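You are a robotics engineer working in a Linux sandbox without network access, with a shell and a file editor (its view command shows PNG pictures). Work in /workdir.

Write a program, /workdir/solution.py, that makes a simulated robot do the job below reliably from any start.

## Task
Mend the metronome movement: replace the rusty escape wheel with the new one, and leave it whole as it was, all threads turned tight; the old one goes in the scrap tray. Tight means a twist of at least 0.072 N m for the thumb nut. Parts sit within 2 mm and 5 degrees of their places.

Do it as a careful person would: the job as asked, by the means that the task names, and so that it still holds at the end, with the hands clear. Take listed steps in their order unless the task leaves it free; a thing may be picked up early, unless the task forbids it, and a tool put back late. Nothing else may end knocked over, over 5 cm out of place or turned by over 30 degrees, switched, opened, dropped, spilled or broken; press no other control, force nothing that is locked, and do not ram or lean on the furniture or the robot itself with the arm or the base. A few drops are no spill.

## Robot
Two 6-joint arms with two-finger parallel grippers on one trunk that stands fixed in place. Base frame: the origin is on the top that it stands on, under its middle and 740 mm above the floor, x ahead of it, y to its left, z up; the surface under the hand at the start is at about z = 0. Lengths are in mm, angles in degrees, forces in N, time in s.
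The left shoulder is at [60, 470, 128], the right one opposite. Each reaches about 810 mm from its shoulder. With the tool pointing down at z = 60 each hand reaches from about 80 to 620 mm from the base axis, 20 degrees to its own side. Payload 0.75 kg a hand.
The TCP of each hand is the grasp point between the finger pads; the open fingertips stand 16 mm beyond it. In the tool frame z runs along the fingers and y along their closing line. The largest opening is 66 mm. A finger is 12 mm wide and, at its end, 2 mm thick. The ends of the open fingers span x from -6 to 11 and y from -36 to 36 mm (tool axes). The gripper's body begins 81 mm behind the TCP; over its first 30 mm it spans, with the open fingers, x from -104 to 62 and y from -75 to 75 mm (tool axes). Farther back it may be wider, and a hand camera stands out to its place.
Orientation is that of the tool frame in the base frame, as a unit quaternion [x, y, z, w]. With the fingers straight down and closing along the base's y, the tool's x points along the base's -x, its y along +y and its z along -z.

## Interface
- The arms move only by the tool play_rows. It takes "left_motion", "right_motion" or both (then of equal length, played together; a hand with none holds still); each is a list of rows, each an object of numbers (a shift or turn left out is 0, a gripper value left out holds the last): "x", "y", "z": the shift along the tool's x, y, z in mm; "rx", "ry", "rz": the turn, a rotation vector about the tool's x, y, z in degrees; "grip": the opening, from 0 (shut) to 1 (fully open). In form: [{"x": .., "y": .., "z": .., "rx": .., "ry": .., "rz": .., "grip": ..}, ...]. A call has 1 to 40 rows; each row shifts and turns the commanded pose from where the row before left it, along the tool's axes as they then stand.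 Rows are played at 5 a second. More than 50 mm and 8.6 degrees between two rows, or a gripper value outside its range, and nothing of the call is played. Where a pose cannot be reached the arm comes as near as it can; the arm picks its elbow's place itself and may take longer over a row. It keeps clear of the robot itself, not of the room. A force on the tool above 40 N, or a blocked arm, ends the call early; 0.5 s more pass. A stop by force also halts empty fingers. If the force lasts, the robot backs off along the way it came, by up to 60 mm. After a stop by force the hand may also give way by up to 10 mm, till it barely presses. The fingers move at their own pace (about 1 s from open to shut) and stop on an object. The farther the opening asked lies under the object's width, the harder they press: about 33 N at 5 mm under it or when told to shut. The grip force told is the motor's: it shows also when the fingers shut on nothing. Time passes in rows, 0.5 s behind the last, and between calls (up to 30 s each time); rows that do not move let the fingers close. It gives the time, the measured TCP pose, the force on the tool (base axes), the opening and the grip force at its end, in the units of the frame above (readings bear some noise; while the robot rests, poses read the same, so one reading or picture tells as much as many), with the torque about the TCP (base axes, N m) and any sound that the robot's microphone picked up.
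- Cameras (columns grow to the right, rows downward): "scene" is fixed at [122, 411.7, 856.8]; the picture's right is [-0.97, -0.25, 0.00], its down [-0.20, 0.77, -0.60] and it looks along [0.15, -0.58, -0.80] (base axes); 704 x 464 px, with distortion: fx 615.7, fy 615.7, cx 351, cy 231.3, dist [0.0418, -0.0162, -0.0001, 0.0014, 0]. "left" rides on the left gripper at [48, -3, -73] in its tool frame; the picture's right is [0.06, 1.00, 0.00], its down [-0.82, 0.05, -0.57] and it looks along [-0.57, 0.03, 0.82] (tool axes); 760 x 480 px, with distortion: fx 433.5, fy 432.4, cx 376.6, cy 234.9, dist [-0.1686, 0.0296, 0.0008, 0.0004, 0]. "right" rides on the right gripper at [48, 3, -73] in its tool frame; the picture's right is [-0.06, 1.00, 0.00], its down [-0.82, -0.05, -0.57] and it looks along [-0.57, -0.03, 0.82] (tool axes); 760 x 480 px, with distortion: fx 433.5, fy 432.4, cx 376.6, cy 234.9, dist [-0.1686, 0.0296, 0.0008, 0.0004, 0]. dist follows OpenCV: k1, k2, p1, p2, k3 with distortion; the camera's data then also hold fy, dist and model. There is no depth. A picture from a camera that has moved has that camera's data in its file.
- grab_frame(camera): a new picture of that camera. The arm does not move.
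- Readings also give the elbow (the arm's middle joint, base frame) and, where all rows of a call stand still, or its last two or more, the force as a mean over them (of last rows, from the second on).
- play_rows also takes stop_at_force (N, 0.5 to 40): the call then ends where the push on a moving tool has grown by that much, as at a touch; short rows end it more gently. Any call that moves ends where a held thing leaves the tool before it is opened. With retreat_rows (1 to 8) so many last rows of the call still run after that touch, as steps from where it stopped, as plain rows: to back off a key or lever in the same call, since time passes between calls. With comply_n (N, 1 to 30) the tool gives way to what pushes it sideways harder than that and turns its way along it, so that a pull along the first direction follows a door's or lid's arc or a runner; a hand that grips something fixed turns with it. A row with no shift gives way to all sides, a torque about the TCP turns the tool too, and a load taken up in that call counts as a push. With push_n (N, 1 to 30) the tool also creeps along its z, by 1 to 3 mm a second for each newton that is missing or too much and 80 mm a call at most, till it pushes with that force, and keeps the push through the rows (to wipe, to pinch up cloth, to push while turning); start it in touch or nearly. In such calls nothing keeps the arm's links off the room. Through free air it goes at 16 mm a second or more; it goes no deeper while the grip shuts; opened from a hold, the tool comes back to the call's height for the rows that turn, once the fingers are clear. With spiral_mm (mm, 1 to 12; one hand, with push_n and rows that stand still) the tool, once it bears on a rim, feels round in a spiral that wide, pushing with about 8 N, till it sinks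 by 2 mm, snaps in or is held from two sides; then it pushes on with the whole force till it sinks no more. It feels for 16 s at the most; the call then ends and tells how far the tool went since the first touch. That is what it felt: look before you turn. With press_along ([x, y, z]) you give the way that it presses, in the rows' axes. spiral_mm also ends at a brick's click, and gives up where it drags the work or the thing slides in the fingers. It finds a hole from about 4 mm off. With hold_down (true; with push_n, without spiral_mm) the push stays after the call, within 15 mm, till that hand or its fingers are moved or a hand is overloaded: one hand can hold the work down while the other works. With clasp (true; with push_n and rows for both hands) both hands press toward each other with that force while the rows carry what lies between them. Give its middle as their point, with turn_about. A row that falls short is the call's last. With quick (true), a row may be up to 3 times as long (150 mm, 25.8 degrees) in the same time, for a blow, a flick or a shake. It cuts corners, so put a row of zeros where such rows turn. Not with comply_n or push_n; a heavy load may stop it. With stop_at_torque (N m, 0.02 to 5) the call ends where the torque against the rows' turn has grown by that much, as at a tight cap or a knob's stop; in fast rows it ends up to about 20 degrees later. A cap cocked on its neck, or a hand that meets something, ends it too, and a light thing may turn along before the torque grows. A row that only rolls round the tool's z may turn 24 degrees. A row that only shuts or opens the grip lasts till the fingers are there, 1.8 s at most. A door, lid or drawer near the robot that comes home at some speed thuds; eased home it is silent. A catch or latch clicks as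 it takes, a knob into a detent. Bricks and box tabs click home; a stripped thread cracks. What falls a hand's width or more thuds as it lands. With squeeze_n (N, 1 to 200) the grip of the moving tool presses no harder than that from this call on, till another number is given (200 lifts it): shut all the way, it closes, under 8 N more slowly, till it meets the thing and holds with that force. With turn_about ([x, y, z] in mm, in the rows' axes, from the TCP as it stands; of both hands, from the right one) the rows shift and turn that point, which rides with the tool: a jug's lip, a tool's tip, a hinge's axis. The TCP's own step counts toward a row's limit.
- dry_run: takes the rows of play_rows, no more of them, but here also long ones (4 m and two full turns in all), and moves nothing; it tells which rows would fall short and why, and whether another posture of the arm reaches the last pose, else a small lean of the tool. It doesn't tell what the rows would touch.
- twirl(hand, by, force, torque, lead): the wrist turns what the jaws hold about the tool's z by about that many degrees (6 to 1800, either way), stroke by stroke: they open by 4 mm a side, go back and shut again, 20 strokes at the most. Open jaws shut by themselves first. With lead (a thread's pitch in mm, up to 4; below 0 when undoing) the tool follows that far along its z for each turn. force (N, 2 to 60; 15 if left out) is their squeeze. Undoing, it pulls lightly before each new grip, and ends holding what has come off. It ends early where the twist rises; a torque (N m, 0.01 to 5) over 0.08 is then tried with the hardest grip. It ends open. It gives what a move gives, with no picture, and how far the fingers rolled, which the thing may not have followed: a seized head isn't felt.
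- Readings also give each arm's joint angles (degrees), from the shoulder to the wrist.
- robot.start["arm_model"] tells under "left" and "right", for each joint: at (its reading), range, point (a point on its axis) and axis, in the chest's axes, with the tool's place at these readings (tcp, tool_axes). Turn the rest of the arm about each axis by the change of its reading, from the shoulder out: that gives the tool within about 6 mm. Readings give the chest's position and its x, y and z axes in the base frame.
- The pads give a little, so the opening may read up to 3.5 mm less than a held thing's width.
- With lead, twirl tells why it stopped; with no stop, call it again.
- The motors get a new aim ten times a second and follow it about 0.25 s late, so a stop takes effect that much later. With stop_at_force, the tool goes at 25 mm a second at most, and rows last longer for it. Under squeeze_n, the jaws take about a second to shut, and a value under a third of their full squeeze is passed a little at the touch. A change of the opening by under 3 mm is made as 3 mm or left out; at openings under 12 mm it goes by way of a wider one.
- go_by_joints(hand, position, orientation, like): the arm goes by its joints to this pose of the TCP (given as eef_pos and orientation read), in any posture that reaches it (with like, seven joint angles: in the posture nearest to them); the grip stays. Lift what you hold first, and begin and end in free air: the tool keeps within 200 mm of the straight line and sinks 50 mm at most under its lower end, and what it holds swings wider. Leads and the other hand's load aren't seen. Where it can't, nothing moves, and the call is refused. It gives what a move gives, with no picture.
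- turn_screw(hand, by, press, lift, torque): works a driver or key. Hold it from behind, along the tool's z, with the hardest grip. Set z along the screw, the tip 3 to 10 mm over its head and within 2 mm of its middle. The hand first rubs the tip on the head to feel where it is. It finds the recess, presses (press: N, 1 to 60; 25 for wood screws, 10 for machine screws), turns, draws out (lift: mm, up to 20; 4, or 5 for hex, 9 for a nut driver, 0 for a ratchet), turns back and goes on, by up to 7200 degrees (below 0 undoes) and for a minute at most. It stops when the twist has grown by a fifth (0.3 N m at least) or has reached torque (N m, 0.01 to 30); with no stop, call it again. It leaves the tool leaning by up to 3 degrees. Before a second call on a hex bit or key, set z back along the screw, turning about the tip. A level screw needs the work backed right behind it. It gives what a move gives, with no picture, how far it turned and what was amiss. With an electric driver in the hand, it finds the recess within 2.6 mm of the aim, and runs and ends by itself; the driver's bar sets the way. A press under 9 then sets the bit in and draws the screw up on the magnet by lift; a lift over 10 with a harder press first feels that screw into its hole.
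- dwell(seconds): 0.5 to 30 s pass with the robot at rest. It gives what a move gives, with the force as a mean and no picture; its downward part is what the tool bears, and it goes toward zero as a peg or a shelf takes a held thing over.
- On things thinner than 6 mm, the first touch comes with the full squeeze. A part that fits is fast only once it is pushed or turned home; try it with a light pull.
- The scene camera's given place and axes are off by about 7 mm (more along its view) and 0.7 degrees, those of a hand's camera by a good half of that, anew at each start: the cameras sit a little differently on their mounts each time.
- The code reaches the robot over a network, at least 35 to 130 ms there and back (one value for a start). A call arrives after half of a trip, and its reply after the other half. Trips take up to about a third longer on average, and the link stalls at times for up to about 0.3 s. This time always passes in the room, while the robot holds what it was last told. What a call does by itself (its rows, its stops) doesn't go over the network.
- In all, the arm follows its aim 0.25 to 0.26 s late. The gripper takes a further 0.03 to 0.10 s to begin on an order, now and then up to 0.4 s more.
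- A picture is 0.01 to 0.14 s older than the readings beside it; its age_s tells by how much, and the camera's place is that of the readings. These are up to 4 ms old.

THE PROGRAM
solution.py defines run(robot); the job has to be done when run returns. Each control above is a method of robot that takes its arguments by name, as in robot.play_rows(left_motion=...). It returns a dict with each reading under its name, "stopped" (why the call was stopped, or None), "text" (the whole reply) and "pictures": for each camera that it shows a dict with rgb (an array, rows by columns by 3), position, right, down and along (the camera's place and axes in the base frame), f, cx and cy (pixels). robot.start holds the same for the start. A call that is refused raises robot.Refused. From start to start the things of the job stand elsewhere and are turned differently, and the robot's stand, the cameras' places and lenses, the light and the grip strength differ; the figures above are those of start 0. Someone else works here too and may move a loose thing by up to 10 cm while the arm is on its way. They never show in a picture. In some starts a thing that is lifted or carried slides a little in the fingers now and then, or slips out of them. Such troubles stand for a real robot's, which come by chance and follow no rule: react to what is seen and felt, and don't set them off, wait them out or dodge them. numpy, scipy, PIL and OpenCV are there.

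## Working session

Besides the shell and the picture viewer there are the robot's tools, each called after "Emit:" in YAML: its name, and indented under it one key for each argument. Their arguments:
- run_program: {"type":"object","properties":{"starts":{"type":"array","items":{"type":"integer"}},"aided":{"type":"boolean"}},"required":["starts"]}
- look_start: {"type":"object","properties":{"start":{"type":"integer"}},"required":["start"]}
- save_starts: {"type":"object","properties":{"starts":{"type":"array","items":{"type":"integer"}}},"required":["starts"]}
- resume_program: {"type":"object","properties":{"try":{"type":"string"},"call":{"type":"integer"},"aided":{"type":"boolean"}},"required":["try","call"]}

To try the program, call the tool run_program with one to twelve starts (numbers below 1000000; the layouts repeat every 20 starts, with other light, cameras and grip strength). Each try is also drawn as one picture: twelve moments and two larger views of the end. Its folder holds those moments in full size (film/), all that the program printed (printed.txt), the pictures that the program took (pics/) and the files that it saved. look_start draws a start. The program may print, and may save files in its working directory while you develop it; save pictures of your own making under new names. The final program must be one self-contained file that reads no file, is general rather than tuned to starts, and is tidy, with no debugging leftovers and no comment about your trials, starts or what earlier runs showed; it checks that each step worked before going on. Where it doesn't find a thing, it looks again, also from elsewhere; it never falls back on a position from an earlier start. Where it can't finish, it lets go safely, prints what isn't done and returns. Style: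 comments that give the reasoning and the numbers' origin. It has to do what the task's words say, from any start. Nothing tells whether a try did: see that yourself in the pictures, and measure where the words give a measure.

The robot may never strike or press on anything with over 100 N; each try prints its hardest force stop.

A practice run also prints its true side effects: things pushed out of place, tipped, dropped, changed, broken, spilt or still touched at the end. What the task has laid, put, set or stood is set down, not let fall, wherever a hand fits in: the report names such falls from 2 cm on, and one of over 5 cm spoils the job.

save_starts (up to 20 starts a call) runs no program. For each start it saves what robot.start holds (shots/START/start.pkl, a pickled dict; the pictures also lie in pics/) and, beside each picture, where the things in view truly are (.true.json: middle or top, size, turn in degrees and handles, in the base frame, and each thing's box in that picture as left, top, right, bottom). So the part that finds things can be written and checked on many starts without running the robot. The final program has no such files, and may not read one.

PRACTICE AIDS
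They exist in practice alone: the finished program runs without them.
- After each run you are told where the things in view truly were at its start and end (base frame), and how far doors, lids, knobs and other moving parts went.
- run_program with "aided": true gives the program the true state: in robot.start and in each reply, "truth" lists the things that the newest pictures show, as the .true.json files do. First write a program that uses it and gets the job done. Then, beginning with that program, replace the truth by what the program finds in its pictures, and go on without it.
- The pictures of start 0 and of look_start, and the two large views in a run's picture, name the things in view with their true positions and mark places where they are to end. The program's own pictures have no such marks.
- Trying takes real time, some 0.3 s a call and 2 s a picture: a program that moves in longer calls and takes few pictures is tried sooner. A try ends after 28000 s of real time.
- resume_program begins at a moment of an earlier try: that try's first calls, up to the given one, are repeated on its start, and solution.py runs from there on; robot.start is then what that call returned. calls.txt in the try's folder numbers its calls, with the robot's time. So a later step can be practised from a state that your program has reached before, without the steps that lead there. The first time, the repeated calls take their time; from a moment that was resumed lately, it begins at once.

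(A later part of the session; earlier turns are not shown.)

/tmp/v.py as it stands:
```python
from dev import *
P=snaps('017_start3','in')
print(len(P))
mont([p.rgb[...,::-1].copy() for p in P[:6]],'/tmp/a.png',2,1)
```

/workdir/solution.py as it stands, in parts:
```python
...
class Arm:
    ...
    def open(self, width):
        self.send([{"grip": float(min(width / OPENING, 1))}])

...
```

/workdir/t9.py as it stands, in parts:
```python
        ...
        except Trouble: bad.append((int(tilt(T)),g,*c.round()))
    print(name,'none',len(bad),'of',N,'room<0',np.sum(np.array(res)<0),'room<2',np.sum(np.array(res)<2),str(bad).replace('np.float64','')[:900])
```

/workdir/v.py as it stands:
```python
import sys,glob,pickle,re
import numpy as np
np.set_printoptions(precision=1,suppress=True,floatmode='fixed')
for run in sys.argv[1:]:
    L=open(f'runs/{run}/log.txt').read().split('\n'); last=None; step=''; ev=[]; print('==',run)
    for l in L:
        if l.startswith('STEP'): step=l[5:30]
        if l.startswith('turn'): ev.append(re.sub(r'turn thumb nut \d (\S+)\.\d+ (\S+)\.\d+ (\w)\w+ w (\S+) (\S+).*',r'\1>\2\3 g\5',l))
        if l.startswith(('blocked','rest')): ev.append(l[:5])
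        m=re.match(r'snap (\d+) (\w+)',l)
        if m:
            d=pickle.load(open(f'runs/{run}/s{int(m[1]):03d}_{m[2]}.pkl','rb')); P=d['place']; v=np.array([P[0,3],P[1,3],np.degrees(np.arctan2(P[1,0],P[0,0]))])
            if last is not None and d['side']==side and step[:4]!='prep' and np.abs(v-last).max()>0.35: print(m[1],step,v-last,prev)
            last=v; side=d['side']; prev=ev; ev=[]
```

```bash
cd /workdir && cat > v2.py <<'E'
import sys,glob,re
import numpy as np
for d in sorted(sum((glob.glob(f'runs/{a}*/') for a in sys.argv[1:]),[])):
    out=[]
    for l in open(d+'log.txt'):
        m=re.match(r'hold (.*?) ([\d.]+) tight (\S+) (\d+) \[(.*?)\] wide (\S+) \[(.*?)\]',l)
        if m:
            t,w=float(m[3]),float(m[6]); o=np.array((m[7] if w>t+0.1 else m[5]).split(),float)
            if np.abs(o[:3]).max()>1.0 or np.abs(o[3:]).max()>3 or max(t,w)<0.45: out.append(f'{m[1][-7:]} t{t:.2f} w{w:.2f} {o.round(1)}')
    if out: print(d[5:-1],len(out),out[:3])
E
python v2.py 033 034 038 039 | cut -c1-300; grep -l "held thing\|left the tool\|leaves" runs/0[23]*/log.txt | head -20; python final.py; grep -nE "log\(|snap\(|checkpoint|pickle|open\(" solution.py | head
```

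```text
033_start22 5 ['b nut 1 t0.63 w0.79 [ 0.3 -0.3 -1.6  1.1  1.1  0. ]', 'b nut 1 t0.53 w0.69 [ 0.2 -0.2 -1.6  2.   0.6  0. ]', 'b nut 1 t0.54 w0.65 [ 0.3 -0.5 -2.   1.5  1.   0. ]']
033_start25 4 ['b nut 1 t0.57 w0.74 [ 0.3 -0.3 -1.7  2.6 -0.1 -0. ]', 'b nut 1 t0.54 w0.64 [ 0.3 -0.2 -1.4  1.9  0.1  0. ]', 'w wheel t0.58 w0.70 [-0.  -0.1  0.6 -3.6  2.5  2.2]']
033_start33 1 ['b nut 2 t0.60 w0.72 [-0.1  0.3  1.4  0.9 -1.   0. ]']
033_start35 1 ['w wheel t0.62 w0.76 [-0.2 -0.1 -0.1 -3.6  3.1  2.1]']
033_start41 1 ['b nut 1 t0.62 w0.73 [ 0.4 -0.9 -1.3  0.1  2.3  0. ]']
034_start23 2 ['b nut 1 t0.57 w0.68 [ 0.1 -0.8 -1.1  0.7  1.4  0. ]', 'b nut 1 t0.54 w0.68 [ 0.1 -0.9 -1.6  1.3  1.5  0. ]']
034_start28 2 ['b nut 1 t0.62 w0.74 [ 0.4 -0.6 -1.6  1.   1.3 -0. ]', 'b nut 1 t0.57 w0.69 [ 0.4 -0.6 -1.6  0.9  1.6  0. ]']
034_start34 6 ['b nut 1 t0.55 w0.67 [ 0.3 -0.6 -1.   2.1 -0.4 -0. ]', 'w wheel t0.60 w0.73 [ 0.3 -0.7  2.2  0.7 -1.  -0.2]', 'w wheel t0.61 w0.69 [ 0.9 -1.7  0.2 -0.1 -0.1 -0.5]']
034_start36 2 ['b nut 1 t0.51 w0.65 [ 0.4 -1.2 -1.8 -0.9 -0.1  0. ]', 'b nut 2 t0.62 w0.72 [ 0.1 -0.6 -1.3 -0.7  1.3  0. ]']
034_start38 6 ['y wheel t0.71 w0.71 [-0.3  0.3  0.  -0.  -0.1 -4.5]', 'y wheel t0.70 w0.70 [-0.3  0.3  0.   0.  -0.1 -4.7]', 'y wheel t0.69 w0.69 [-0.3  0.3 -0.   0.  -0.1 -4.8]']
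034_start40 3 ['t plate t0.51 w0.88 [ 0.3 -0.  -0.4 -0.  -4.1  0.1]', 't plate t0.54 w0.85 [ 0.3  0.1 -0.4 -0.2 -4.1  0.2]', 't plate t0.53 w0.85 [ 0.3  0.1 -0.4 -0.2 -4.1  0.1]']
034_start46 1 ['b nut 1 t0.54 w0.67 [ 0.2 -0.  -1.4  2.   0.6  0. ]']
034_start49 3 ['b nut 1 t0.59 w0.70 [ 0.6 -0.9 -1.8  0.9 -0.4 -0. ]', 'b nut 3 t0.57 w0.76 [-0.1 -0.8 -2.6 -1.2  0.   0. ]', 'b nut 3 t0.66 w0.80 [-0.1 -0.8 -2.8 -1.5  0.9 -0. ]']
034_start51 3 ['b nut 3 t0.61 w0.72 [ 0.2 -0.5 -1.   1.5 -0.8  0. ]', 'y wheel t0.56 w0.70 [-0.3  0.5  0.8  4.6  0.8 -1. ]', 'b nut 1 t0.58 w0.68 [ 0.   0.2 -0.2  3.9 -1.2 -0. ]']
034_start57 1 ['b nut 3 t0.63 w0.73 [ 0.3  0.5 -1.3 -0.3 -1.1  0. ]']
038_start60 1 ['b nut 2 t0.55 w0.67 [ 0.7  1.  -1.7 -0.3 -1.2  0. ]']
038_start61 1 ['b nut 3 t0.66 w0.77 [ 0.3 -0.1 -1.4  0.8  0.6  0. ]']
038_start62 9 ['b nut 3 t0.45 w0.60 [ 0.6 -0.5 -1.2  2.1  1.5 -0. ]', 'b nut 2 t0.57 w0.69 [ 0.1 -0.2 -1.   3.5  0.1  0. ]', 'b nut 2 t0.60 w0.71 [ 0.1 -0.1 -1.1  3.   0.4 -0. ]']
038_start63 1 ['b nut 1 t0.59 w0.70 [ 0.3 -1.  -1.5  0.3  0.5  0. ]']
038_start64 2 ['b nut 3 t0.57 w0.69 [ 0.7 -0.6 -1.5  0.6  1.2  0. ]', 'b nut 1 t0.54 w0.65 [ 0.6 -0.7 -1.2  1.4  0.3 -0. ]']
038_start65 2 ['b nut 1 t0.51 w0.62 [ 0.2 -0.5 -1.3  1.1  0.6 -0. ]', 'b nut 1 t0.61 w0.73 [ 1.  -0.  -1.1 -1.4  0.1  0. ]']
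038_start66 1 ['b nut 3 t0.57 w0.68 [ 0.6 -0.8 -1.6  0.5  0.6  0. ]']
038_start67 4 ['b nut 3 t0.57 w0.70 [ 0.2 -0.5 -1.8 -0.  -1.3  0. ]', 'b nut 1 t0.63 w0.77 [ 0.1 -0.5 -2.  -0.5  1.4  0. ]', 'b nut 1 t0.58 w0.73 [ 0.3 -0.7 -2.5 -0.2  2.   0. ]']
038_start68 2 ['b nut 1 t0.62 w0.73 [ 0.3 -0.6 -1.3 -0.9  1.8  0. ]', 'b nut 1 t0.57 w0.69 [-0.1  1.2 -0.8  3.6  1.5  0.1]']
038_start69 6 ['w wheel t0.78 w0.78 [0.3 0.1 0.  0.  0.  5.9]', 'w wheel t0.53 w0.70 [ 0.1  0.1 -2.5  0.7 -0.7  5.2]', 'w wheel t0.53 w0.72 [-0.  -0.  -2.9  0.9 -0.1  5.1]']
038_start71 1 ['b nut 3 t0.59 w0.69 [-0.4  4.2 -0.  -0.  -0.   0. ]']
039_start72 1 ['y wheel t0.60 w0.70 [-0.3  0.4  0.4 -3.3 -0.7 -0.7]']
039_start73 9 ['b nut 1 t0.63 w0.74 [ 0.5 -0.9 -1.2  1.2  2.  -0. ]', 'b nut 1 t0.57 w0.68 [ 0.6 -0.8 -1.1  2.2  1.8  0. ]', 'b nut 1 t0.49 w0.60 [ 0.7 -1.  -1.4  1.9  0.4 -0. ]']
039_start74 5 ['b nut 3 t0.66 w0.77 [ 0.4 -0.6 -1.6  1.1  0.6  0. ]', 'b nut 3 t0.59 w0.70 [ 0.3 -0.7 -1.6  0.2  0.6  0. ]', 'b nut 1 t0.61 w0.72 [ 0.2 -0.3 -1.4  1.4  0.1 -0. ]']
039_start76 3 ['b nut 2 t0.46 w0.56 [ 0.5 -0.7 -1.4 -0.2  1.2  0. ]', 't plate t0.54 w0.85 [-0.2  0.1 -0.6 -0.2 -4.  -0. ]', 't plate t0.52 w0.84 [-0.3  0.2 -0.5 -0.2 -4.1 -0. ]']
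039_start77 7 ['b nut 2 t0.59 w0.79 [ 0.5  0.8 -1.6 -2.4  0.6  0. ]', 'b nut 2 t0.67 w0.79 [ 0.8  1.2 -2.6 -2.  -0.9 -0. ]', 'b nut 2 t0.54 w0.67 [ 0.8  1.3 -2.3 -0.6  0.5 -0. ]']
039_start78 4 ['b nut 1 t0.62 w0.74 [ 0.1 -0.1 -1.4 -1.8 -1.4  0. ]', 't plate t0.63 w0.76 [ 0.2  0.1 -0.8  0.1 -3.7 -0.3]', 't plate t0.64 w0.81 [ 0.2  0.  -0.8 -0.1 -3.7 -0.2]']
039_start79 2 ['b nut 1 t0.56 w0.71 [ 0.1  0.  -0.8 -0.8  3.8 -0. ]', 'b nut 1 t0.51 w0.68 [ 0.3  0.1 -1.2 -0.4  3.6 -0. ]']
039_start80 3 ['w wheel t0.72 w0.72 [1.  0.3 0.  0.  0.  0.3]', 'w wheel t0.67 w0.71 [ 1.   0.4 -0.   0.1  0.2  0.2]', 'b nut 2 t0.65 w0.80 [ 0.4 -0.2 -1.3 -0.4  1.8 -0. ]']
039_start86 2 ['b nut 1 t0.62 w0.85 [-0.6 -0.1 -0.4  0.   3.1  0. ]', 'b nut 1 t0.62 w0.86 [ 1.1  0.   0.2 -0.2  4.2 -0.2]']
039_start89 6 ['b nut 3 t0.60 w0.74 [ 0.6 -0.6 -1.6  1.1  0.4 -0. ]', 'b nut 1 t0.67 w0.81 [ 0.1 -0.2 -1.3  1.9  0.6  0. ]', 'b nut 1 t0.59 w0.71 [ 0.2 -0.4 -1.6  2.3  0.7  0. ]']
runs/027_start4/log.txt
runs/028_start20/log.txt
runs/028_start30/log.txt
runs/029_start21/log.txt
runs/030_start2/log.txt
runs/032_start2/log.txt
runs/035_start18/log.txt
runs/036_start10/log.txt
runs/037_start9/log.txt
undefined set()
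unused {None, '_', 'run'}
unused attrs set()
lines 1949 long []
230:        self.log = cv2.GaussianBlur(np.log(self.rgb.astype(np.float32) + 14), (0, 0), 0.7)
822:    def open(self, width):
1490:            arm.open(part.width + 8)
1510:            arm.open(arm.width + 9)
1743:        arm.open(nut.width + 8)
1773:                return arm.open(nut.width + 8)
1914:                return arm.open(nut.width + 8)
```

```bash
cd /workdir && python build.py && cmp solution.py good_039.py
```

```text
(no output)
```

Emit:
run_program:
  starts: [4,20,21,30,2,18,10,9]
  aided: false

```text
start 4: the program ran to its end; ended at 1546 s after 745 calls; force stops 0; side effects: none; picture: runs/040_start4/film.png
truly, at the start (base frame, mm): spring barrel middle [300.0, 90.0, 45.0], turned -90.0 degrees; new wheel middle [260.0, -23.0, 25.0], turned -144.0 degrees; front plate middle [300.0, 70.0, 66.0], turned -90.0 degrees; thumb nut middle [279.0, 108.0, 66.0], turned -90.0 degrees; thumb nut middle [321.0, 108.0, 66.0], turned -90.0 degrees; thumb nut middle [281.0, 31.0, 66.0], turned -90.0 degrees; rusty escape wheel middle [304.0, 51.0, 45.0], turned -90.0 degrees; scrap tray top [380.0, -65.0, 17.0], turned -90.0 degrees; scrap tray middle [380.0, -65.0, 23.0], turned -90.0 degrees; metronome case middle [388.0, -192.0, 58.0], turned 0.0 degrees; movement frame middle [300.0, 70.0, 41.0], turned -90.0 degrees; metronome workboard middle [335.0, 70.0, 13.0], turned -90.0 degrees; metronome leaflet middle [611.0, 29.0, 133.0], turned -93.0 degrees
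truly, at the end (base frame, mm): spring barrel middle [300.0, 89.0, 45.0], turned -90.0 degrees; front plate middle [301.0, 68.0, 66.0], turned -90.0 degrees; thumb nut middle [279.0, 107.0, 66.0], turned 102.0 degrees; thumb nut middle [321.0, 107.0, 66.0], turned -50.0 degrees; thumb nut middle [281.0, 30.0, 66.0], turned 89.0 degrees; rusty escape wheel middle [393.0, -41.0, 29.0], turned -106.0 degrees; scrap tray top [381.0, -66.0, 17.0], turned -90.0 degrees; metronome case middle [388.0, -192.0, 58.0], turned 0.0 degrees; teal t-shirt middle [308.0, -581.0, 32.0], its own corners (two of the hem, then the upper outer ends) [[229.0, -585.0, 1.0], [301.0, -577.0, 1.0], [358.0, -679.0, 1.0], [253.0, -504.0, 1.0]], the middle of its top edge [392.0, -603.0, 5.0], 20% lying open; movement frame middle [300.0, 69.0, 41.0], turned -90.0 degrees; metronome workboard middle [335.0, 70.0, 13.0], turned -90.0 degrees; scrap tray middle [381.0, -66.0, 23.0], turned -90.0 degrees
Trying again: thumb nut 1 is not where it was.
The movement is mended.

start 20: the program ran to its end; ended at 1669 s after 837 calls; force stops 0; side effects: none; picture: runs/040_start20/film.png
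truly, at the start (base frame, mm): spring barrel middle [300.0, -10.0, 45.0], turned -90.0 degrees; centre wheel middle [294.0, -33.0, 45.0], turned -90.0 degrees; new wheel middle [181.0, -59.0, 12.0], turned -10.0 degrees; front plate middle [300.0, -30.0, 66.0], turned -90.0 degrees; thumb nut middle [279.0, 8.0, 66.0], turned -90.0 degrees; thumb nut middle [321.0, 8.0, 66.0], turned -90.0 degrees; thumb nut middle [281.0, -69.0, 66.0], turned -90.0 degrees; rusty escape wheel middle [304.0, -49.0, 45.0], turned -90.0 degrees; scrap tray top [380.0, -165.0, 17.0], turned -90.0 degrees; metronome case middle [387.0, -292.0, 58.0], turned 0.0 degrees; movement frame middle [300.0, -30.0, 41.0], turned -90.0 degrees; scrap tray middle [380.0, -165.0, 23.0], turned -90.0 degrees; metronome workboard middle [335.0, -30.0, 13.0], turned -90.0 degrees; metronome leaflet middle [613.0, -16.0, 133.0], turned -89.0 degrees
truly, at the end (base frame, mm): spring barrel middle [300.0, -10.0, 45.0], turned -90.0 degrees; centre wheel middle [294.0, -34.0, 45.0], turned -89.0 degrees; new wheel middle [304.0, -49.0, 45.0], turned -178.0 degrees; front plate middle [300.0, -30.0, 66.0], turned -90.0 degrees; thumb nut middle [278.0, 8.0, 66.0], turned 13.0 degrees; thumb nut middle [320.0, 8.0, 66.0], turned 108.0 degrees; thumb nut middle [281.0, -69.0, 66.0], turned 31.0 degrees; rusty escape wheel middle [382.0, -165.0, 29.0], turned -94.0 degrees; scrap tray top [381.0, -164.0, 17.0], turned -90.0 degrees; metronome case middle [388.0, -292.0, 58.0], turned 0.0 degrees; scrap tray middle [381.0, -164.0, 23.0], turned -90.0 degrees; movement frame middle [300.0, -30.0, 41.0], turned -90.0 degrees; metronome workboard middle [335.0, -30.0, 13.0], turned -90.0 degrees; teal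 t-shirt middle [308.0, -681.0, 32.0], its own corners (two of the hem, then the upper outer ends) [[229.0, -685.0, 1.0], [301.0, -677.0, 1.0], [357.0, -779.0, 1.0], [253.0, -604.0, 1.0]], the middle of its top edge [392.0, -703.0, 5.0], 20% lying open
The movement is mended.

start 21: the program ran to its end; ended at 1660 s after 836 calls; force stops 0; side effects: none; picture: runs/040_start21/film.png
truly, at the start (base frame, mm): spring barrel middle [300.0, 90.0, 45.0], turned -90.0 degrees; centre wheel middle [294.0, 67.0, 45.0], turned -90.0 degrees; new wheel middle [180.0, -83.0, 12.0], turned 123.0 degrees; front plate middle [300.0, 70.0, 66.0], turned -90.0 degrees; thumb nut middle [279.0, 108.0, 66.0], turned -90.0 degrees; thumb nut middle [321.0, 108.0, 66.0], turned -90.0 degrees; thumb nut middle [281.0, 31.0, 66.0], turned -90.0 degrees; rusty escape wheel middle [304.0, 51.0, 45.0], turned -90.0 degrees; scrap tray top [380.0, -65.0, 17.0], turned -90.0 degrees; metronome case middle [387.0, -192.0, 58.0], turned 0.0 degrees; scrap tray middle [380.0, -65.0, 23.0], turned -90.0 degrees; movement frame middle [300.0, 70.0, 41.0], turned -90.0 degrees; metronome workboard middle [335.0, 70.0, 13.0], turned -90.0 degrees; metronome leaflet middle [612.0, 12.0, 133.0], turned -93.0 degrees
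truly, at the end (base frame, mm): spring barrel middle [300.0, 90.0, 45.0], turned -91.0 degrees; centre wheel middle [293.0, 66.0, 45.0], turned -91.0 degrees; front plate middle [299.0, 69.0, 66.0], turned -91.0 degrees; thumb nut middle [279.0, 108.0, 66.0], turned 71.0 degrees; thumb nut middle [321.0, 108.0, 66.0], turned -8.0 degrees; thumb nut middle [280.0, 31.0, 66.0], turned -9.0 degrees; rusty escape wheel middle [366.0, -40.0, 29.0], turned -149.0 degrees; scrap tray top [379.0, -63.0, 17.0], turned -90.0 degrees; metronome case middle [388.0, -192.0, 58.0], turned 0.0 degrees; teal t-shirt middle [308.0, -581.0, 32.0], its own corners (two of the hem, then the upper outer ends) [[229.0, -585.0, 1.0], [301.0, -577.0, 1.0], [357.0, -679.0, 1.0], [253.0, -504.0, 1.0]], the middle of its top edge [392.0, -603.0, 5.0], 20% lying open; movement frame middle [300.0, 70.0, 41.0], turned -91.0 degrees; metronome workboard middle [335.0, 70.0, 13.0], turned -90.0 degrees; scrap tray middle [379.0, -63.0, 23.0], turned -90.0 degrees
Trying again: stopped in row 5 (left hand): the held thing left the tool; the commanded pose is now the measured one.
The movement is mended.

start 30: the program ran to its end; ended at 1800 s after 886 calls; force stops 1, the hardest at 40 N; side effects: none; picture: runs/040_start30/film.png
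truly, at the start (base frame, mm): spring barrel middle [300.0, 40.0, 45.0], turned -90.0 degrees; centre wheel middle [294.0, 17.0, 45.0], turned -90.0 degrees; new wheel middle [241.0, -146.0, 25.0], turned -86.0 degrees; front plate middle [300.0, 20.0, 66.0], turned -90.0 degrees; thumb nut middle [279.0, 58.0, 66.0], turned -90.0 degrees; thumb nut middle [321.0, 58.0, 66.0], turned -90.0 degrees; thumb nut middle [281.0, -19.0, 66.0], turned -90.0 degrees; rusty escape wheel middle [304.0, 1.0, 45.0], turned -90.0 degrees; scrap tray top [405.0, 55.0, 17.0], turned -96.0 degrees; metronome case middle [388.0, -242.0, 58.0], turned 0.0 degrees; movement frame middle [300.0, 20.0, 41.0], turned -90.0 degrees; scrap tray middle [405.0, 55.0, 23.0], turned -96.0 degrees; metronome workboard middle [335.0, 20.0, 13.0], turned -90.0 degrees; metronome leaflet middle [604.0, 59.0, 133.0], turned -92.0 degrees
truly, at the end (base frame, mm): spring barrel middle [296.0, 45.0, 45.0], turned -94.0 degrees; centre wheel middle [288.0, 23.0, 45.0], turned -94.0 degrees; new wheel middle [297.0, 6.0, 45.0], turned 177.0 degrees; front plate middle [294.0, 26.0, 66.0], turned -94.0 degrees; thumb nut middle [276.0, 65.0, 66.0], turned 78.0 degrees; thumb nut middle [318.0, 62.0, 66.0], turned 2.0 degrees; thumb nut middle [273.0, -12.0, 66.0], turned -18.0 degrees; rusty escape wheel middle [405.0, 55.0, 29.0], turned -86.0 degrees; scrap tray top [405.0, 55.0, 17.0], turned -96.0 degrees; metronome case middle [388.0, -242.0, 58.0], turned 0.0 degrees; scrap tray middle [405.0, 55.0, 23.0], turned -96.0 degrees; movement frame middle [294.0, 26.0, 41.0], turned -94.0 degrees; teal t-shirt middle [308.0, -631.0, 32.0], its own corners (two of the hem, then the upper outer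 ends) [[229.0, -635.0, 1.0], [301.0, -627.0, 1.0], [358.0, -729.0, 1.0], [253.0, -554.0, 1.0]], the middle of its top edge [392.0, -653.0, 5.0], 20% lying open; metronome workboard middle [335.0, 20.0, 13.0], turned -90.0 degrees; white plug middle [295.0, 671.0, 6.0], turned 165.0 degrees; white plug middle [255.0, 671.0, 6.0], turned 121.0 degrees
Trying again: the front plate is not where it was.
Trying again: stopped in row 5 (left hand): the force on the tool passed its limit at 40 N (the readings are from after the stop); the commanded pose is now the measured one.
The movement is mended.

start 2: the program ran to its end; ended at 1575 s after 753 calls; force stops 0; side effects: none; picture: runs/040_start2/film.png
truly, at the start (base frame, mm): spring barrel middle [300.0, 90.0, 45.0], turned -90.0 degrees; new wheel middle [215.0, -92.0, 25.0], turned 103.0 degrees; front plate middle [300.0, 70.0, 66.0], turned -90.0 degrees; thumb nut middle [279.0, 108.0, 66.0], turned -90.0 degrees; thumb nut middle [321.0, 108.0, 66.0], turned -90.0 degrees; thumb nut middle [281.0, 31.0, 66.0], turned -90.0 degrees; rusty escape wheel middle [304.0, 51.0, 45.0], turned -90.0 degrees; scrap tray top [385.0, -43.0, 17.0], turned -179.0 degrees; metronome case middle [388.0, -192.0, 58.0], turned 0.0 degrees; movement frame middle [300.0, 70.0, 41.0], turned -90.0 degrees; metronome workboard middle [335.0, 70.0, 13.0], turned -90.0 degrees; scrap tray middle [385.0, -43.0, 23.0], turned -179.0 degrees; metronome leaflet middle [616.0, 73.0, 133.0], turned -89.0 degrees
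truly, at the end (base frame, mm): spring barrel middle [300.0, 90.0, 45.0], turned -90.0 degrees; new wheel middle [303.0, 51.0, 45.0], turned -92.0 degrees; front plate middle [299.0, 70.0, 66.0], turned -90.0 degrees; thumb nut middle [279.0, 108.0, 66.0], turned 104.0 degrees; thumb nut middle [321.0, 108.0, 66.0], turned -55.0 degrees; thumb nut middle [280.0, 31.0, 66.0], turned 94.0 degrees; rusty escape wheel middle [362.0, -31.0, 29.0], turned -86.0 degrees; scrap tray top [385.0, -43.0, 17.0], turned -179.0 degrees; metronome case middle [388.0, -192.0, 58.0], turned 0.0 degrees; teal t-shirt middle [308.0, -581.0, 32.0], its own corners (two of the hem, then the upper outer ends) [[229.0, -585.0, 1.0], [301.0, -577.0, 1.0], [358.0, -679.0, 1.0], [253.0, -504.0, 1.0]], the middle of its top edge [392.0, -603.0, 5.0], 20% lying open; movement frame middle [299.0, 70.0, 41.0], turned -90.0 degrees; metronome workboard middle [335.0, 70.0, 13.0], turned -90.0 degrees; scrap tray middle [385.0, -43.0, 23.0], turned -179.0 degrees; metronome leaflet middle [616.0, 73.0, 133.0], turned -89.0 degrees
The movement is mended.

start 18: the program ran to its end; ended at 1797 s after 881 calls; force stops 0; side effects: none; picture: runs/040_start18/film.png
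truly, at the start (base frame, mm): spring barrel middle [300.0, -10.0, 45.0], turned -90.0 degrees; front plate middle [300.0, -30.0, 66.0], turned -90.0 degrees; thumb nut middle [321.0, 8.0, 66.0], turned -90.0 degrees; rusty escape wheel middle [304.0, -49.0, 45.0], turned -90.0 degrees; scrap tray top [380.0, -165.0, 17.0], turned -90.0 degrees; metronome case middle [387.0, -292.0, 58.0], turned 0.0 degrees; scrap tray middle [380.0, -165.0, 23.0], turned -90.0 degrees; movement frame middle [300.0, -30.0, 41.0], turned -90.0 degrees; metronome workboard middle [335.0, -30.0, 13.0], turned -90.0 degrees; metronome leaflet middle [607.0, -74.0, 133.0], turned -90.0 degrees
truly, at the end (base frame, mm): spring barrel middle [298.0, -11.0, 45.0], turned -89.0 degrees; new wheel middle [303.0, -50.0, 45.0], turned -90.0 degrees; front plate middle [299.0, -31.0, 66.0], turned -89.0 degrees; thumb nut middle [277.0, 6.0, 66.0], turned 2.0 degrees; thumb nut middle [319.0, 7.0, 66.0], turned 90.0 degrees; thumb nut middle [281.0, -71.0, 66.0], turned 79.0 degrees; rusty escape wheel middle [377.0, -164.0, 29.0], turned -85.0 degrees; scrap tray top [380.0, -165.0, 17.0], turned -90.0 degrees; metronome case middle [388.0, -292.0, 58.0], turned 0.0 degrees; scrap tray middle [380.0, -165.0, 23.0], turned -90.0 degrees; movement frame middle [299.0, -31.0, 41.0], turned -89.0 degrees; white plug middle [295.0, 621.0, 6.0], turned 165.0 degrees; white plug middle [255.0, 621.0, 6.0], turned 121.0 degrees; green plug middle [225.0, 613.0, 7.0], turned 166.0 degrees; metronome workboard middle [335.0, -30.0, 13.0], turned -90.0 degrees; green plug middle [185.0, 613.0, 7.0], turned 130.0 degrees
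truly, parts that move: care kit box right side turns from 90 (shut) to 0 (open) degrees: 0 at the start, 0 to 0 on the way, 0 at the end; care kit box right front ear turns from 90 (shut) to 0 (open) degrees: -0 at the start, -0 to -0 on the way, -0 at the end
The movement is mended.

start 10: the program ran to its end; ended at 1684 s after 825 calls; force stops 0; side effects: none; picture: runs/040_start10/film.png
truly, at the start (base frame, mm): spring barrel middle [300.0, 40.0, 45.0], turned -90.0 degrees; centre wheel middle [294.0, 17.0, 45.0], turned -90.0 degrees; new wheel middle [241.0, -146.0, 25.0], turned -86.0 degrees; front plate middle [300.0, 20.0, 66.0], turned -90.0 degrees; thumb nut middle [279.0, 58.0, 66.0], turned -90.0 degrees; thumb nut middle [321.0, 58.0, 66.0], turned -90.0 degrees; thumb nut middle [281.0, -19.0, 66.0], turned -90.0 degrees; rusty escape wheel middle [304.0, 1.0, 45.0], turned -90.0 degrees; scrap tray top [405.0, 55.0, 17.0], turned -96.0 degrees; metronome case middle [388.0, -242.0, 58.0], turned 0.0 degrees; movement frame middle [300.0, 20.0, 41.0], turned -90.0 degrees; scrap tray middle [405.0, 55.0, 23.0], turned -96.0 degrees; metronome workboard middle [335.0, 20.0, 13.0], turned -90.0 degrees; metronome leaflet middle [604.0, 59.0, 133.0], turned -92.0 degrees
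truly, at the end (base frame, mm): spring barrel middle [300.0, 40.0, 45.0], turned -91.0 degrees; centre wheel middle [293.0, 17.0, 45.0], turned -91.0 degrees; front plate middle [300.0, 19.0, 66.0], turned -90.0 degrees; thumb nut middle [279.0, 58.0, 66.0], turned 119.0 degrees; thumb nut middle [321.0, 58.0, 66.0], turned -45.0 degrees; thumb nut middle [280.0, -19.0, 66.0], turned 14.0 degrees; rusty escape wheel middle [404.0, 56.0, 29.0], turned -85.0 degrees; scrap tray top [405.0, 55.0, 17.0], turned -96.0 degrees; metronome case middle [388.0, -242.0, 58.0], turned 0.0 degrees; scrap tray middle [405.0, 55.0, 23.0], turned -96.0 degrees; teal t-shirt middle [308.0, -631.0, 32.0], its own corners (two of the hem, then the upper outer ends) [[229.0, -635.0, 1.0], [301.0, -627.0, 1.0], [358.0, -729.0, 1.0], [253.0, -554.0, 1.0]], the middle of its top edge [392.0, -653.0, 5.0], 20% lying open; movement frame middle [299.0, 20.0, 41.0], turned -91.0 degrees; metronome workboard middle [335.0, 20.0, 13.0], turned -90.0 degrees; white plug middle [295.0, 671.0, 6.0], turned 165.0 degrees; metronome leaflet middle [604.0, 59.0, 133.0], turned -92.0 degrees
The movement is mended.

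start 9: the program ran to its end; ended at 1416 s after 705 calls; force stops 0; side effects: none; picture: runs/040_start9/film.png
truly, at the start (base frame, mm): spring barrel middle [300.0, 140.0, 45.0], turned -90.0 degrees; centre wheel middle [294.0, 117.0, 45.0], turned -90.0 degrees; new wheel middle [279.0, 31.0, 25.0], turned 66.0 degrees; front plate middle [300.0, 120.0, 66.0], turned -90.0 degrees; thumb nut middle [279.0, 158.0, 66.0], turned -90.0 degrees; thumb nut middle [321.0, 158.0, 66.0], turned -90.0 degrees; thumb nut middle [281.0, 81.0, 66.0], turned -90.0 degrees; rusty escape wheel middle [304.0, 101.0, 45.0], turned -90.0 degrees; scrap tray top [364.0, -12.0, 17.0], turned 12.0 degrees; metronome case middle [387.0, -142.0, 58.0], turned 0.0 degrees; scrap tray middle [364.0, -12.0, 23.0], turned 12.0 degrees; movement frame middle [300.0, 120.0, 41.0], turned -90.0 degrees; metronome workboard middle [335.0, 120.0, 13.0], turned -90.0 degrees; metronome leaflet middle [612.0, 48.0, 133.0], turned -89.0 degrees
truly, at the end (base frame, mm): spring barrel middle [300.0, 140.0, 45.0], turned -90.0 degrees; centre wheel middle [294.0, 116.0, 45.0], turned -90.0 degrees; front plate middle [300.0, 119.0, 66.0], turned -90.0 degrees; thumb nut middle [279.0, 158.0, 66.0], turned 82.0 degrees; thumb nut middle [321.0, 158.0, 66.0], turned 54.0 degrees; thumb nut middle [281.0, 81.0, 66.0], turned 55.0 degrees; rusty escape wheel middle [362.0, -10.0, 29.0], turned -85.0 degrees; scrap tray top [364.0, -12.0, 17.0], turned 12.0 degrees; metronome case middle [388.0, -142.0, 58.0], turned 0.0 degrees; teal t-shirt middle [308.0, -531.0, 32.0], its own corners (two of the hem, then the upper outer ends) [[229.0, -535.0, 1.0], [301.0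, -527.0, 1.0], [357.0, -629.0, 1.0], [253.0, -454.0, 1.0]], the middle of its top edge [392.0, -553.0, 5.0], 20% lying open; movement frame middle [300.0, 120.0, 41.0], turned -90.0 degrees; metronome workboard middle [335.0, 120.0, 13.0], turned -90.0 degrees; scrap tray middle [364.0, -12.0, 23.0], turned 12.0 degrees
The movement is mended.
```

```bash
cd /workdir; awk '/^TROUBLE the front plate is not where/{f=1} f{print; n++} /^STEP refit the front plate 3/{m=n} m&&n>m+3{exit}' runs/040_start30/log.txt | grep -vE "^(CHECK)" | sed -E 's/np.float64//g' | cut -c1-190 | tail -42
```

```text
snap 162 m
sight 0.78 286 sigma [1.  1.  0.5 0.7] moved [0.1  0.02 0.05 0.03] play [0.03 0.26 0.24]
gauge thumb nut 3 0.656 82 [-0.05  0.01 -0.07 -0.   -0.    0.  ]
settle 0 [ 0.07  0.36 -0.86  0.16 -0.07  0.27]
play left 1 t 1743.0 pos [327.83  67.4   80.88] el 78.815 w 13.4 ['stops so far: 1, the hardest at 40 N']
play left 40 t 1752.8 pos [326.98  63.02  80.55] el 78.992 w 13.2 ['stops so far: 1, the hardest at 40 N']
play left 17 t 1757.1 pos [325.88  65.94  80.4 ] el 78.804 w 13.0 ['stops so far: 1, the hardest at 40 N', 'stopped in row 13 (left hand): the torque grew by the amount asked; the commanded 
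turn thumb nut 3 162.715 -138.188 True w 13.0 30.0 [-0.1, -0.17, -0.13]
play left 1 t 1758.1 pos [325.55  65.79  80.5 ] el 78.766 w 23.1 ['stops so far: 1, the hardest at 40 N']
play left 16 t 1761.9 pos [329.52  66.68  81.03] el 78.66 w 23.1 ['stops so far: 1, the hardest at 40 N']
snap 163 m
sight 0.792 299 sigma [1.  1.  0.5 0.7] moved [0.08 0.02 0.05 0.08] play [0.03 0.26 0.25]
gauge thumb nut 3 0.729 83 [-0.04 -0.02 -0.59 -0.   -0.    0.  ]
play left 3 t 1763.5 pos [328.06  67.97  79.08] el 79.04 w 23.1 ['stops so far: 1, the hardest at 40 N']
settle 1 [-0.27  0.05  0.32  0.04  0.14  0.12]
play left 1 t 1764.5 pos [327.53  68.27  79.28] el 79.016 w 13.6 ['stops so far: 1, the hardest at 40 N']
play left 40 t 1765.5 pos [327.64  68.37  79.28] el 79.017 w 13.6 ['stops so far: 1, the hardest at 40 N', 'stopped in row 3 (left hand): the torque grew by the amount asked; the commanded p
turn thumb nut 3 162.895 160.3 True w 13.6 30.1 [-0.11, -0.21, -0.08]
play left 1 t 1766.9 pos [327.25  68.37  79.21] el 78.983 w 22.7 ['stops so far: 1, the hardest at 40 N']
STEP inspect 1 t 1766.9
play left 6 t 1768.7 pos [327.76  69.37 121.78] el 74.029 w 22.7 ['stops so far: 1, the hardest at 40 N']
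play left 40 t 1777.3 pos [277.5    1.55 123.77] el 60.389 w 65.8 ['stops so far: 1, the hardest at 40 N']
play left 6 t 1779.1 pos [276.03  -0.45 122.46] el 60.218 w 65.8 ['stops so far: 1, the hardest at 40 N']
snap 164 m
sight 0.703 531 sigma [1.  1.  0.5 0.5] moved [0.27 1.05 0.16 0.2 ] play [0.03 0.27 0.26]
gauge thumb nut 1 0.697 83 [ 0.02  0.01  0.39  0.   -0.   -0.  ]
play left 6 t 1781.3 pos [281.05  78.53 125.14] el 84.603 w 65.8 ['stops so far: 1, the hardest at 40 N']
snap 165 m
sight 0.683 962 sigma [1.  1.  0.5 0.5] moved [0.38 0.45 0.31 0.2 ] play [-0.09  0.46  0.47]
gauge thumb nut 2 0.774 83 [-0.01  0.01  0.03  0.   -0.   -0.  ]
play left 5 t 1783.5 pos [320.12  77.03 123.06] el 77.297 w 65.8 ['stops so far: 1, the hardest at 40 N']
snap 166 m
sight 0.757 681 sigma [1.  1.  0.5 0.5] moved [0.28 0.37 0.15 0.07] play [0.02 0.46 0.5 ]
gauge thumb nut 3 0.653 83 [ 0.44  0.39  0.11 -0.    0.    0.  ]
play left 15 t 1787.6 pos [389.85  64.27 170.43] el 48.296 w 65.8 ['stops so far: 1, the hardest at 40 N']
snap 167 examine
play left 24 t 1793.3 pos [417.41  87.55 165.93] el 48.938 w 65.8 ['stops so far: 1, the hardest at 40 N']
snap 168 examine
examined the scrap tray [417.1   59.38  32.15] 0.744 714 [416.31  59.27  11.77] 0.676 84.525 0.9033613
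in tray 562.0 6789
STEP leave 1 t 1793.3
play left 26 t 1799.7 pos [296.27 330.41 253.94] el 103.605 w 65.8 ['stops so far: 1, the hardest at 40 N']
```

```bash
cd /workdir && grep -n "^STEP\|^TROUBLE" runs/040_start30/log.txt | cut -c1-90 | sed -n 5,14p; n=$(grep -n "^TROUBLE stopped" runs/040_start30/log.txt | cut -d: -f1); sed -n "$((n-16)),$((n+8))p" runs/040_start30/log.txt | grep -v "^CHECK" | sed -E "s/np.float64//g; s/\['stops so far[^]]*\]//" | cut -c1-175
```

```text
505:STEP set_aside the front plate 1 t 626.5
554:STEP scrap 1 t 671.4
613:STEP refit the new wheel 1 t 741.6
710:STEP refit the front plate 1 t 892.7
739:TROUBLE the front plate is not where it was
740:STEP refit the front plate 2 t 953.6
823:STEP refit thumb nut 1 1 t 1072.4
875:TROUBLE stopped in row 5 (left hand): the force on the tool passed its limit at 40 N (
876:STEP refit thumb nut 1 2 t 1143.4
1031:STEP refit thumb nut 2 1 t 1336.3
play left 3 t 1129.5 pos [290.77 -14.24  93.18] el 51.317 w 14.1 
play left 3 t 1130.7 pos [291.23 -15.35  91.78] el 51.617 w 14.1 
play left 3 t 1131.8 pos [289.14 -15.17  91.23] el 51.723 w 14.1 
play left 3 t 1133.0 pos [289.47 -13.85  90.09] el 52.006 w 14.1 
play left 3 t 1134.2 pos [289.66 -13.86  91.38] el 51.797 w 14.1 
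play left 3 t 1135.3 pos [290.36 -14.98  91.48] el 51.791 w 14.1 
play left 3 t 1136.5 pos [290.37 -14.9   91.57] el 51.798 w 14.1 
settle 12 [-0.16  0.53  1.05  0.05 -0.14  0.11]
hover thumb nut 1 (0, 0) [ 0.34 -0.71  0.99]
play left 6 t 1138.3 pos [290.33 -15.21  88.69] el 51.465 w 14.1 
sink 4.484 0.0 2.877
play left 6 t 1140.1 pos [290.63 -15.63  88.2 ] el 51.147 w 14.1 
sink 1.606 0.0 0.486
play left 6 t 1141.9 pos [290.68 -15.9   87.75] el 50.939 w 13.9 
sink 1.121 2.0 0.455
play left 6 t 1143.4 pos [290.   -16.06  83.52] el 50.817 w 13.4 
TROUBLE stopped in row 5 (left hand): the force on the tool passed its limit at 40 N (the readings are from after the stop); the commanded pose is now the measured one
STEP refit thumb nut 1 2 t 1143.4
play left 5 t 1145.0 pos [291.01 -17.88 104.97] el 46.599 w 13.4 
play left 4 t 1146.3 pos [287.13 -17.03 103.96] el 49.231 w 13.4 
snap 125 m
hold thumb nut 1 13.4 tight 0.534 50 [ 0.04 -1.49 -0.09  0.01  0.01 -0.01] wide 0.695 [-0.08 -2.24 -1.28  4.76  0.83 -0.02]
sight 0.691 419 sigma [4.01 1.   0.5  4.  ] moved [0.68 0.17 0.62 0.5 ] play [-0.77 -0.37  0.41]
play left 6 t 1148.5 pos [290.74 -16.79  99.26] el 45.926 w 13.4 
```

```bash
cd /workdir && python v.py 040_start30; sed -n 740,822p runs/040_start30/log.txt | grep -E "^(examined|pick|hover|rest|blocked|roomiest|snap)" | sed -E "s/np.float64//g" | cut -c1-150 | tr '\n' ';' | cut -c1-1800
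```

```text
== 040_start30
46 set_aside thumb nut 1 1 t [ 0.4 -0.1  0.3] []
48 set_aside thumb nut 1 1 t [-0.6  0.2 -0.9] ['-162>162F g30.0']
50 set_aside thumb nut 1 1 t [-0.5  0.5 -0.5] ['-162>162F g13.4']
58 set_aside thumb nut 1 1 t [-0.2  0.4  0.0] []
66 set_aside the front plate [-0.1  0.4  0.1] []
81 refit the new wheel 1 t 7 [304.3  12.8   1.9] []
82 refit the new wheel 1 t 7 [ 9.1 -2.6 -5.0] []
83 refit the new wheel 1 t 7 [0.3 0.7 0.1] []
84 refit the new wheel 1 t 7 [-0.4  0.4 -0.0] []
85 refit the new wheel 1 t 7 [ 0.2  0.4 -0.0] []
86 refit the new wheel 1 t 7 [-0.2 -0.4 -0.1] []
97 refit the front plate 1 t [ 1.1 -0.2 -0.1] []
98 refit the front plate 1 t [-0.6  0.2  0.0] []
112 refit the front plate 2 t [-0.7 -0.4 -0.1] []
115 refit the front plate 2 t [0.4 0.4 0.2] ['rest ']
117 refit the front plate 2 t [ 0.8  0.1 -0.1] []
126 refit thumb nut 1 2 t 114 [ 0.0 -0.6  0.6] []
128 refit thumb nut 1 2 t 114 [-2.8  4.1 -2.0] ['rest ', '162>-162F g9.6']
129 refit thumb nut 1 2 t 114 [ 0.1 -0.4 -0.1] []
147 refit thumb nut 2 1 t 133 [-0.2  0.5  0.1] ['162>-163F g30.1']
149 refit thumb nut 2 1 t 133 [-0.2  0.5 -0.0] ['163>-162F g29.9']
150 refit thumb nut 3 1 t 155 [-0.4  0.1 -0.1] ['162>-147T g29.6']
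snap 102 m;snap 103 examine;snap 104 examine;examined the front plate [373.3  231.76  14.85] 0.0 0 [0. 0. 0.] 0.0 0.0 0.0;snap 105 tour;snap 106 examine;snap 107 examine;examined the front plate [458. 224.  13.] 0.856 1073 [456.6  221.17  11.12] 0.508 -3.598 1.0;roomiest the front plate 5 ((-11.704100357435202), (5.421146046668468));snap 108 pick;pick the front plate 0.84 361 [-0.71 -0.81  0.24 -0.05  0.14 -0.11];snap 109 pick;pick the front plate 0.798 313 [-0.09  0.02  0.01  0.02  0.12 -0.06];snap 110 held;snap 111 m;snap 112 m;snap 113 m;hover the front plate (0, 0) [ 0.02 -0.17  2.51];rest the front plate [-0.52 -0.44 -0.22];snap 114 m;snap 115 m;snap 116 m;snap 117 m;
```

```bash
cd /workdir && python final.py && cp solution.py final_041.py; python -c "
import importlib.util as u
s=u.spec_from_file_location('s','solution.py'); m=u.module_from_spec(s); s.loader.exec_module(m); print(m.run)"; grep -nE "\b(log|snap|checkpoint|odd|keep)\(|pickle|import " solution.py | grep -v "np.log"; grep -niE "trial|start [0-9]|run 0|earlier|todo|debug" solution.py; tail -32 solution.py
```

```text
undefined set()
unused {'run', None, '_'}
unused attrs set()
lines 1949 long []
<function run at 0x7f88d9cc7f60>
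12:from contextlib import suppress
13:from functools import cached_property
15:import cv2
16:import numpy as np
17:from scipy.spatial import ConvexHull
18:from scipy.spatial.transform import Rotation
1250:        earlier try may be something unknown, such as a peg, so poses like that one are shunned."""
        """A last look at the tray, and at the nuts. If they are down, so are the plate and the wheel."""
        for nut in self.nuts:
            if nut.fitted:
                self.travel(self.arm.viewing(self.over(nut) + (PLATE_TOP - HOVER) * UP, TRAVEL), OPENING)
                self.sight(nut)
            if not nut.fitted or nut.lift > 1.0:
                self.tight.discard(nut)
                self.refit(nut)
                raise Trouble(f"{nut.name} was not seated")
        self.scrap()

    def undone(self):
        items = [f"{part.name} is not fitted" for part in (self.new, self.plate) if not part.fitted]
        items += [f"{nut.name} is not tightened" for nut in self.nuts if nut not in self.tight]
        return items + ["the rusty wheel is not known to be in the tray"] * (not self.scrapped)

    def leave(self):
        """Sets down what is held, and takes the hand away."""
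        if self.held:
            self.set_down(self.free_spot(self.held, [self.arm]))
        self.withdraw()
        self.park()


def run(robot):
    job = Job(robot)
    for step in (job.mend, lambda: job.attempt(job.leave, tries=3)):
        try:
            step()
        except Exception as trouble:        # whatever ends the job, the hand still lets go and leaves
            print(f"Giving up: {trouble}.")
    print("Not done: " + "; ".join(job.undone()) + "." if job.undone() else "The movement is mended.")
```

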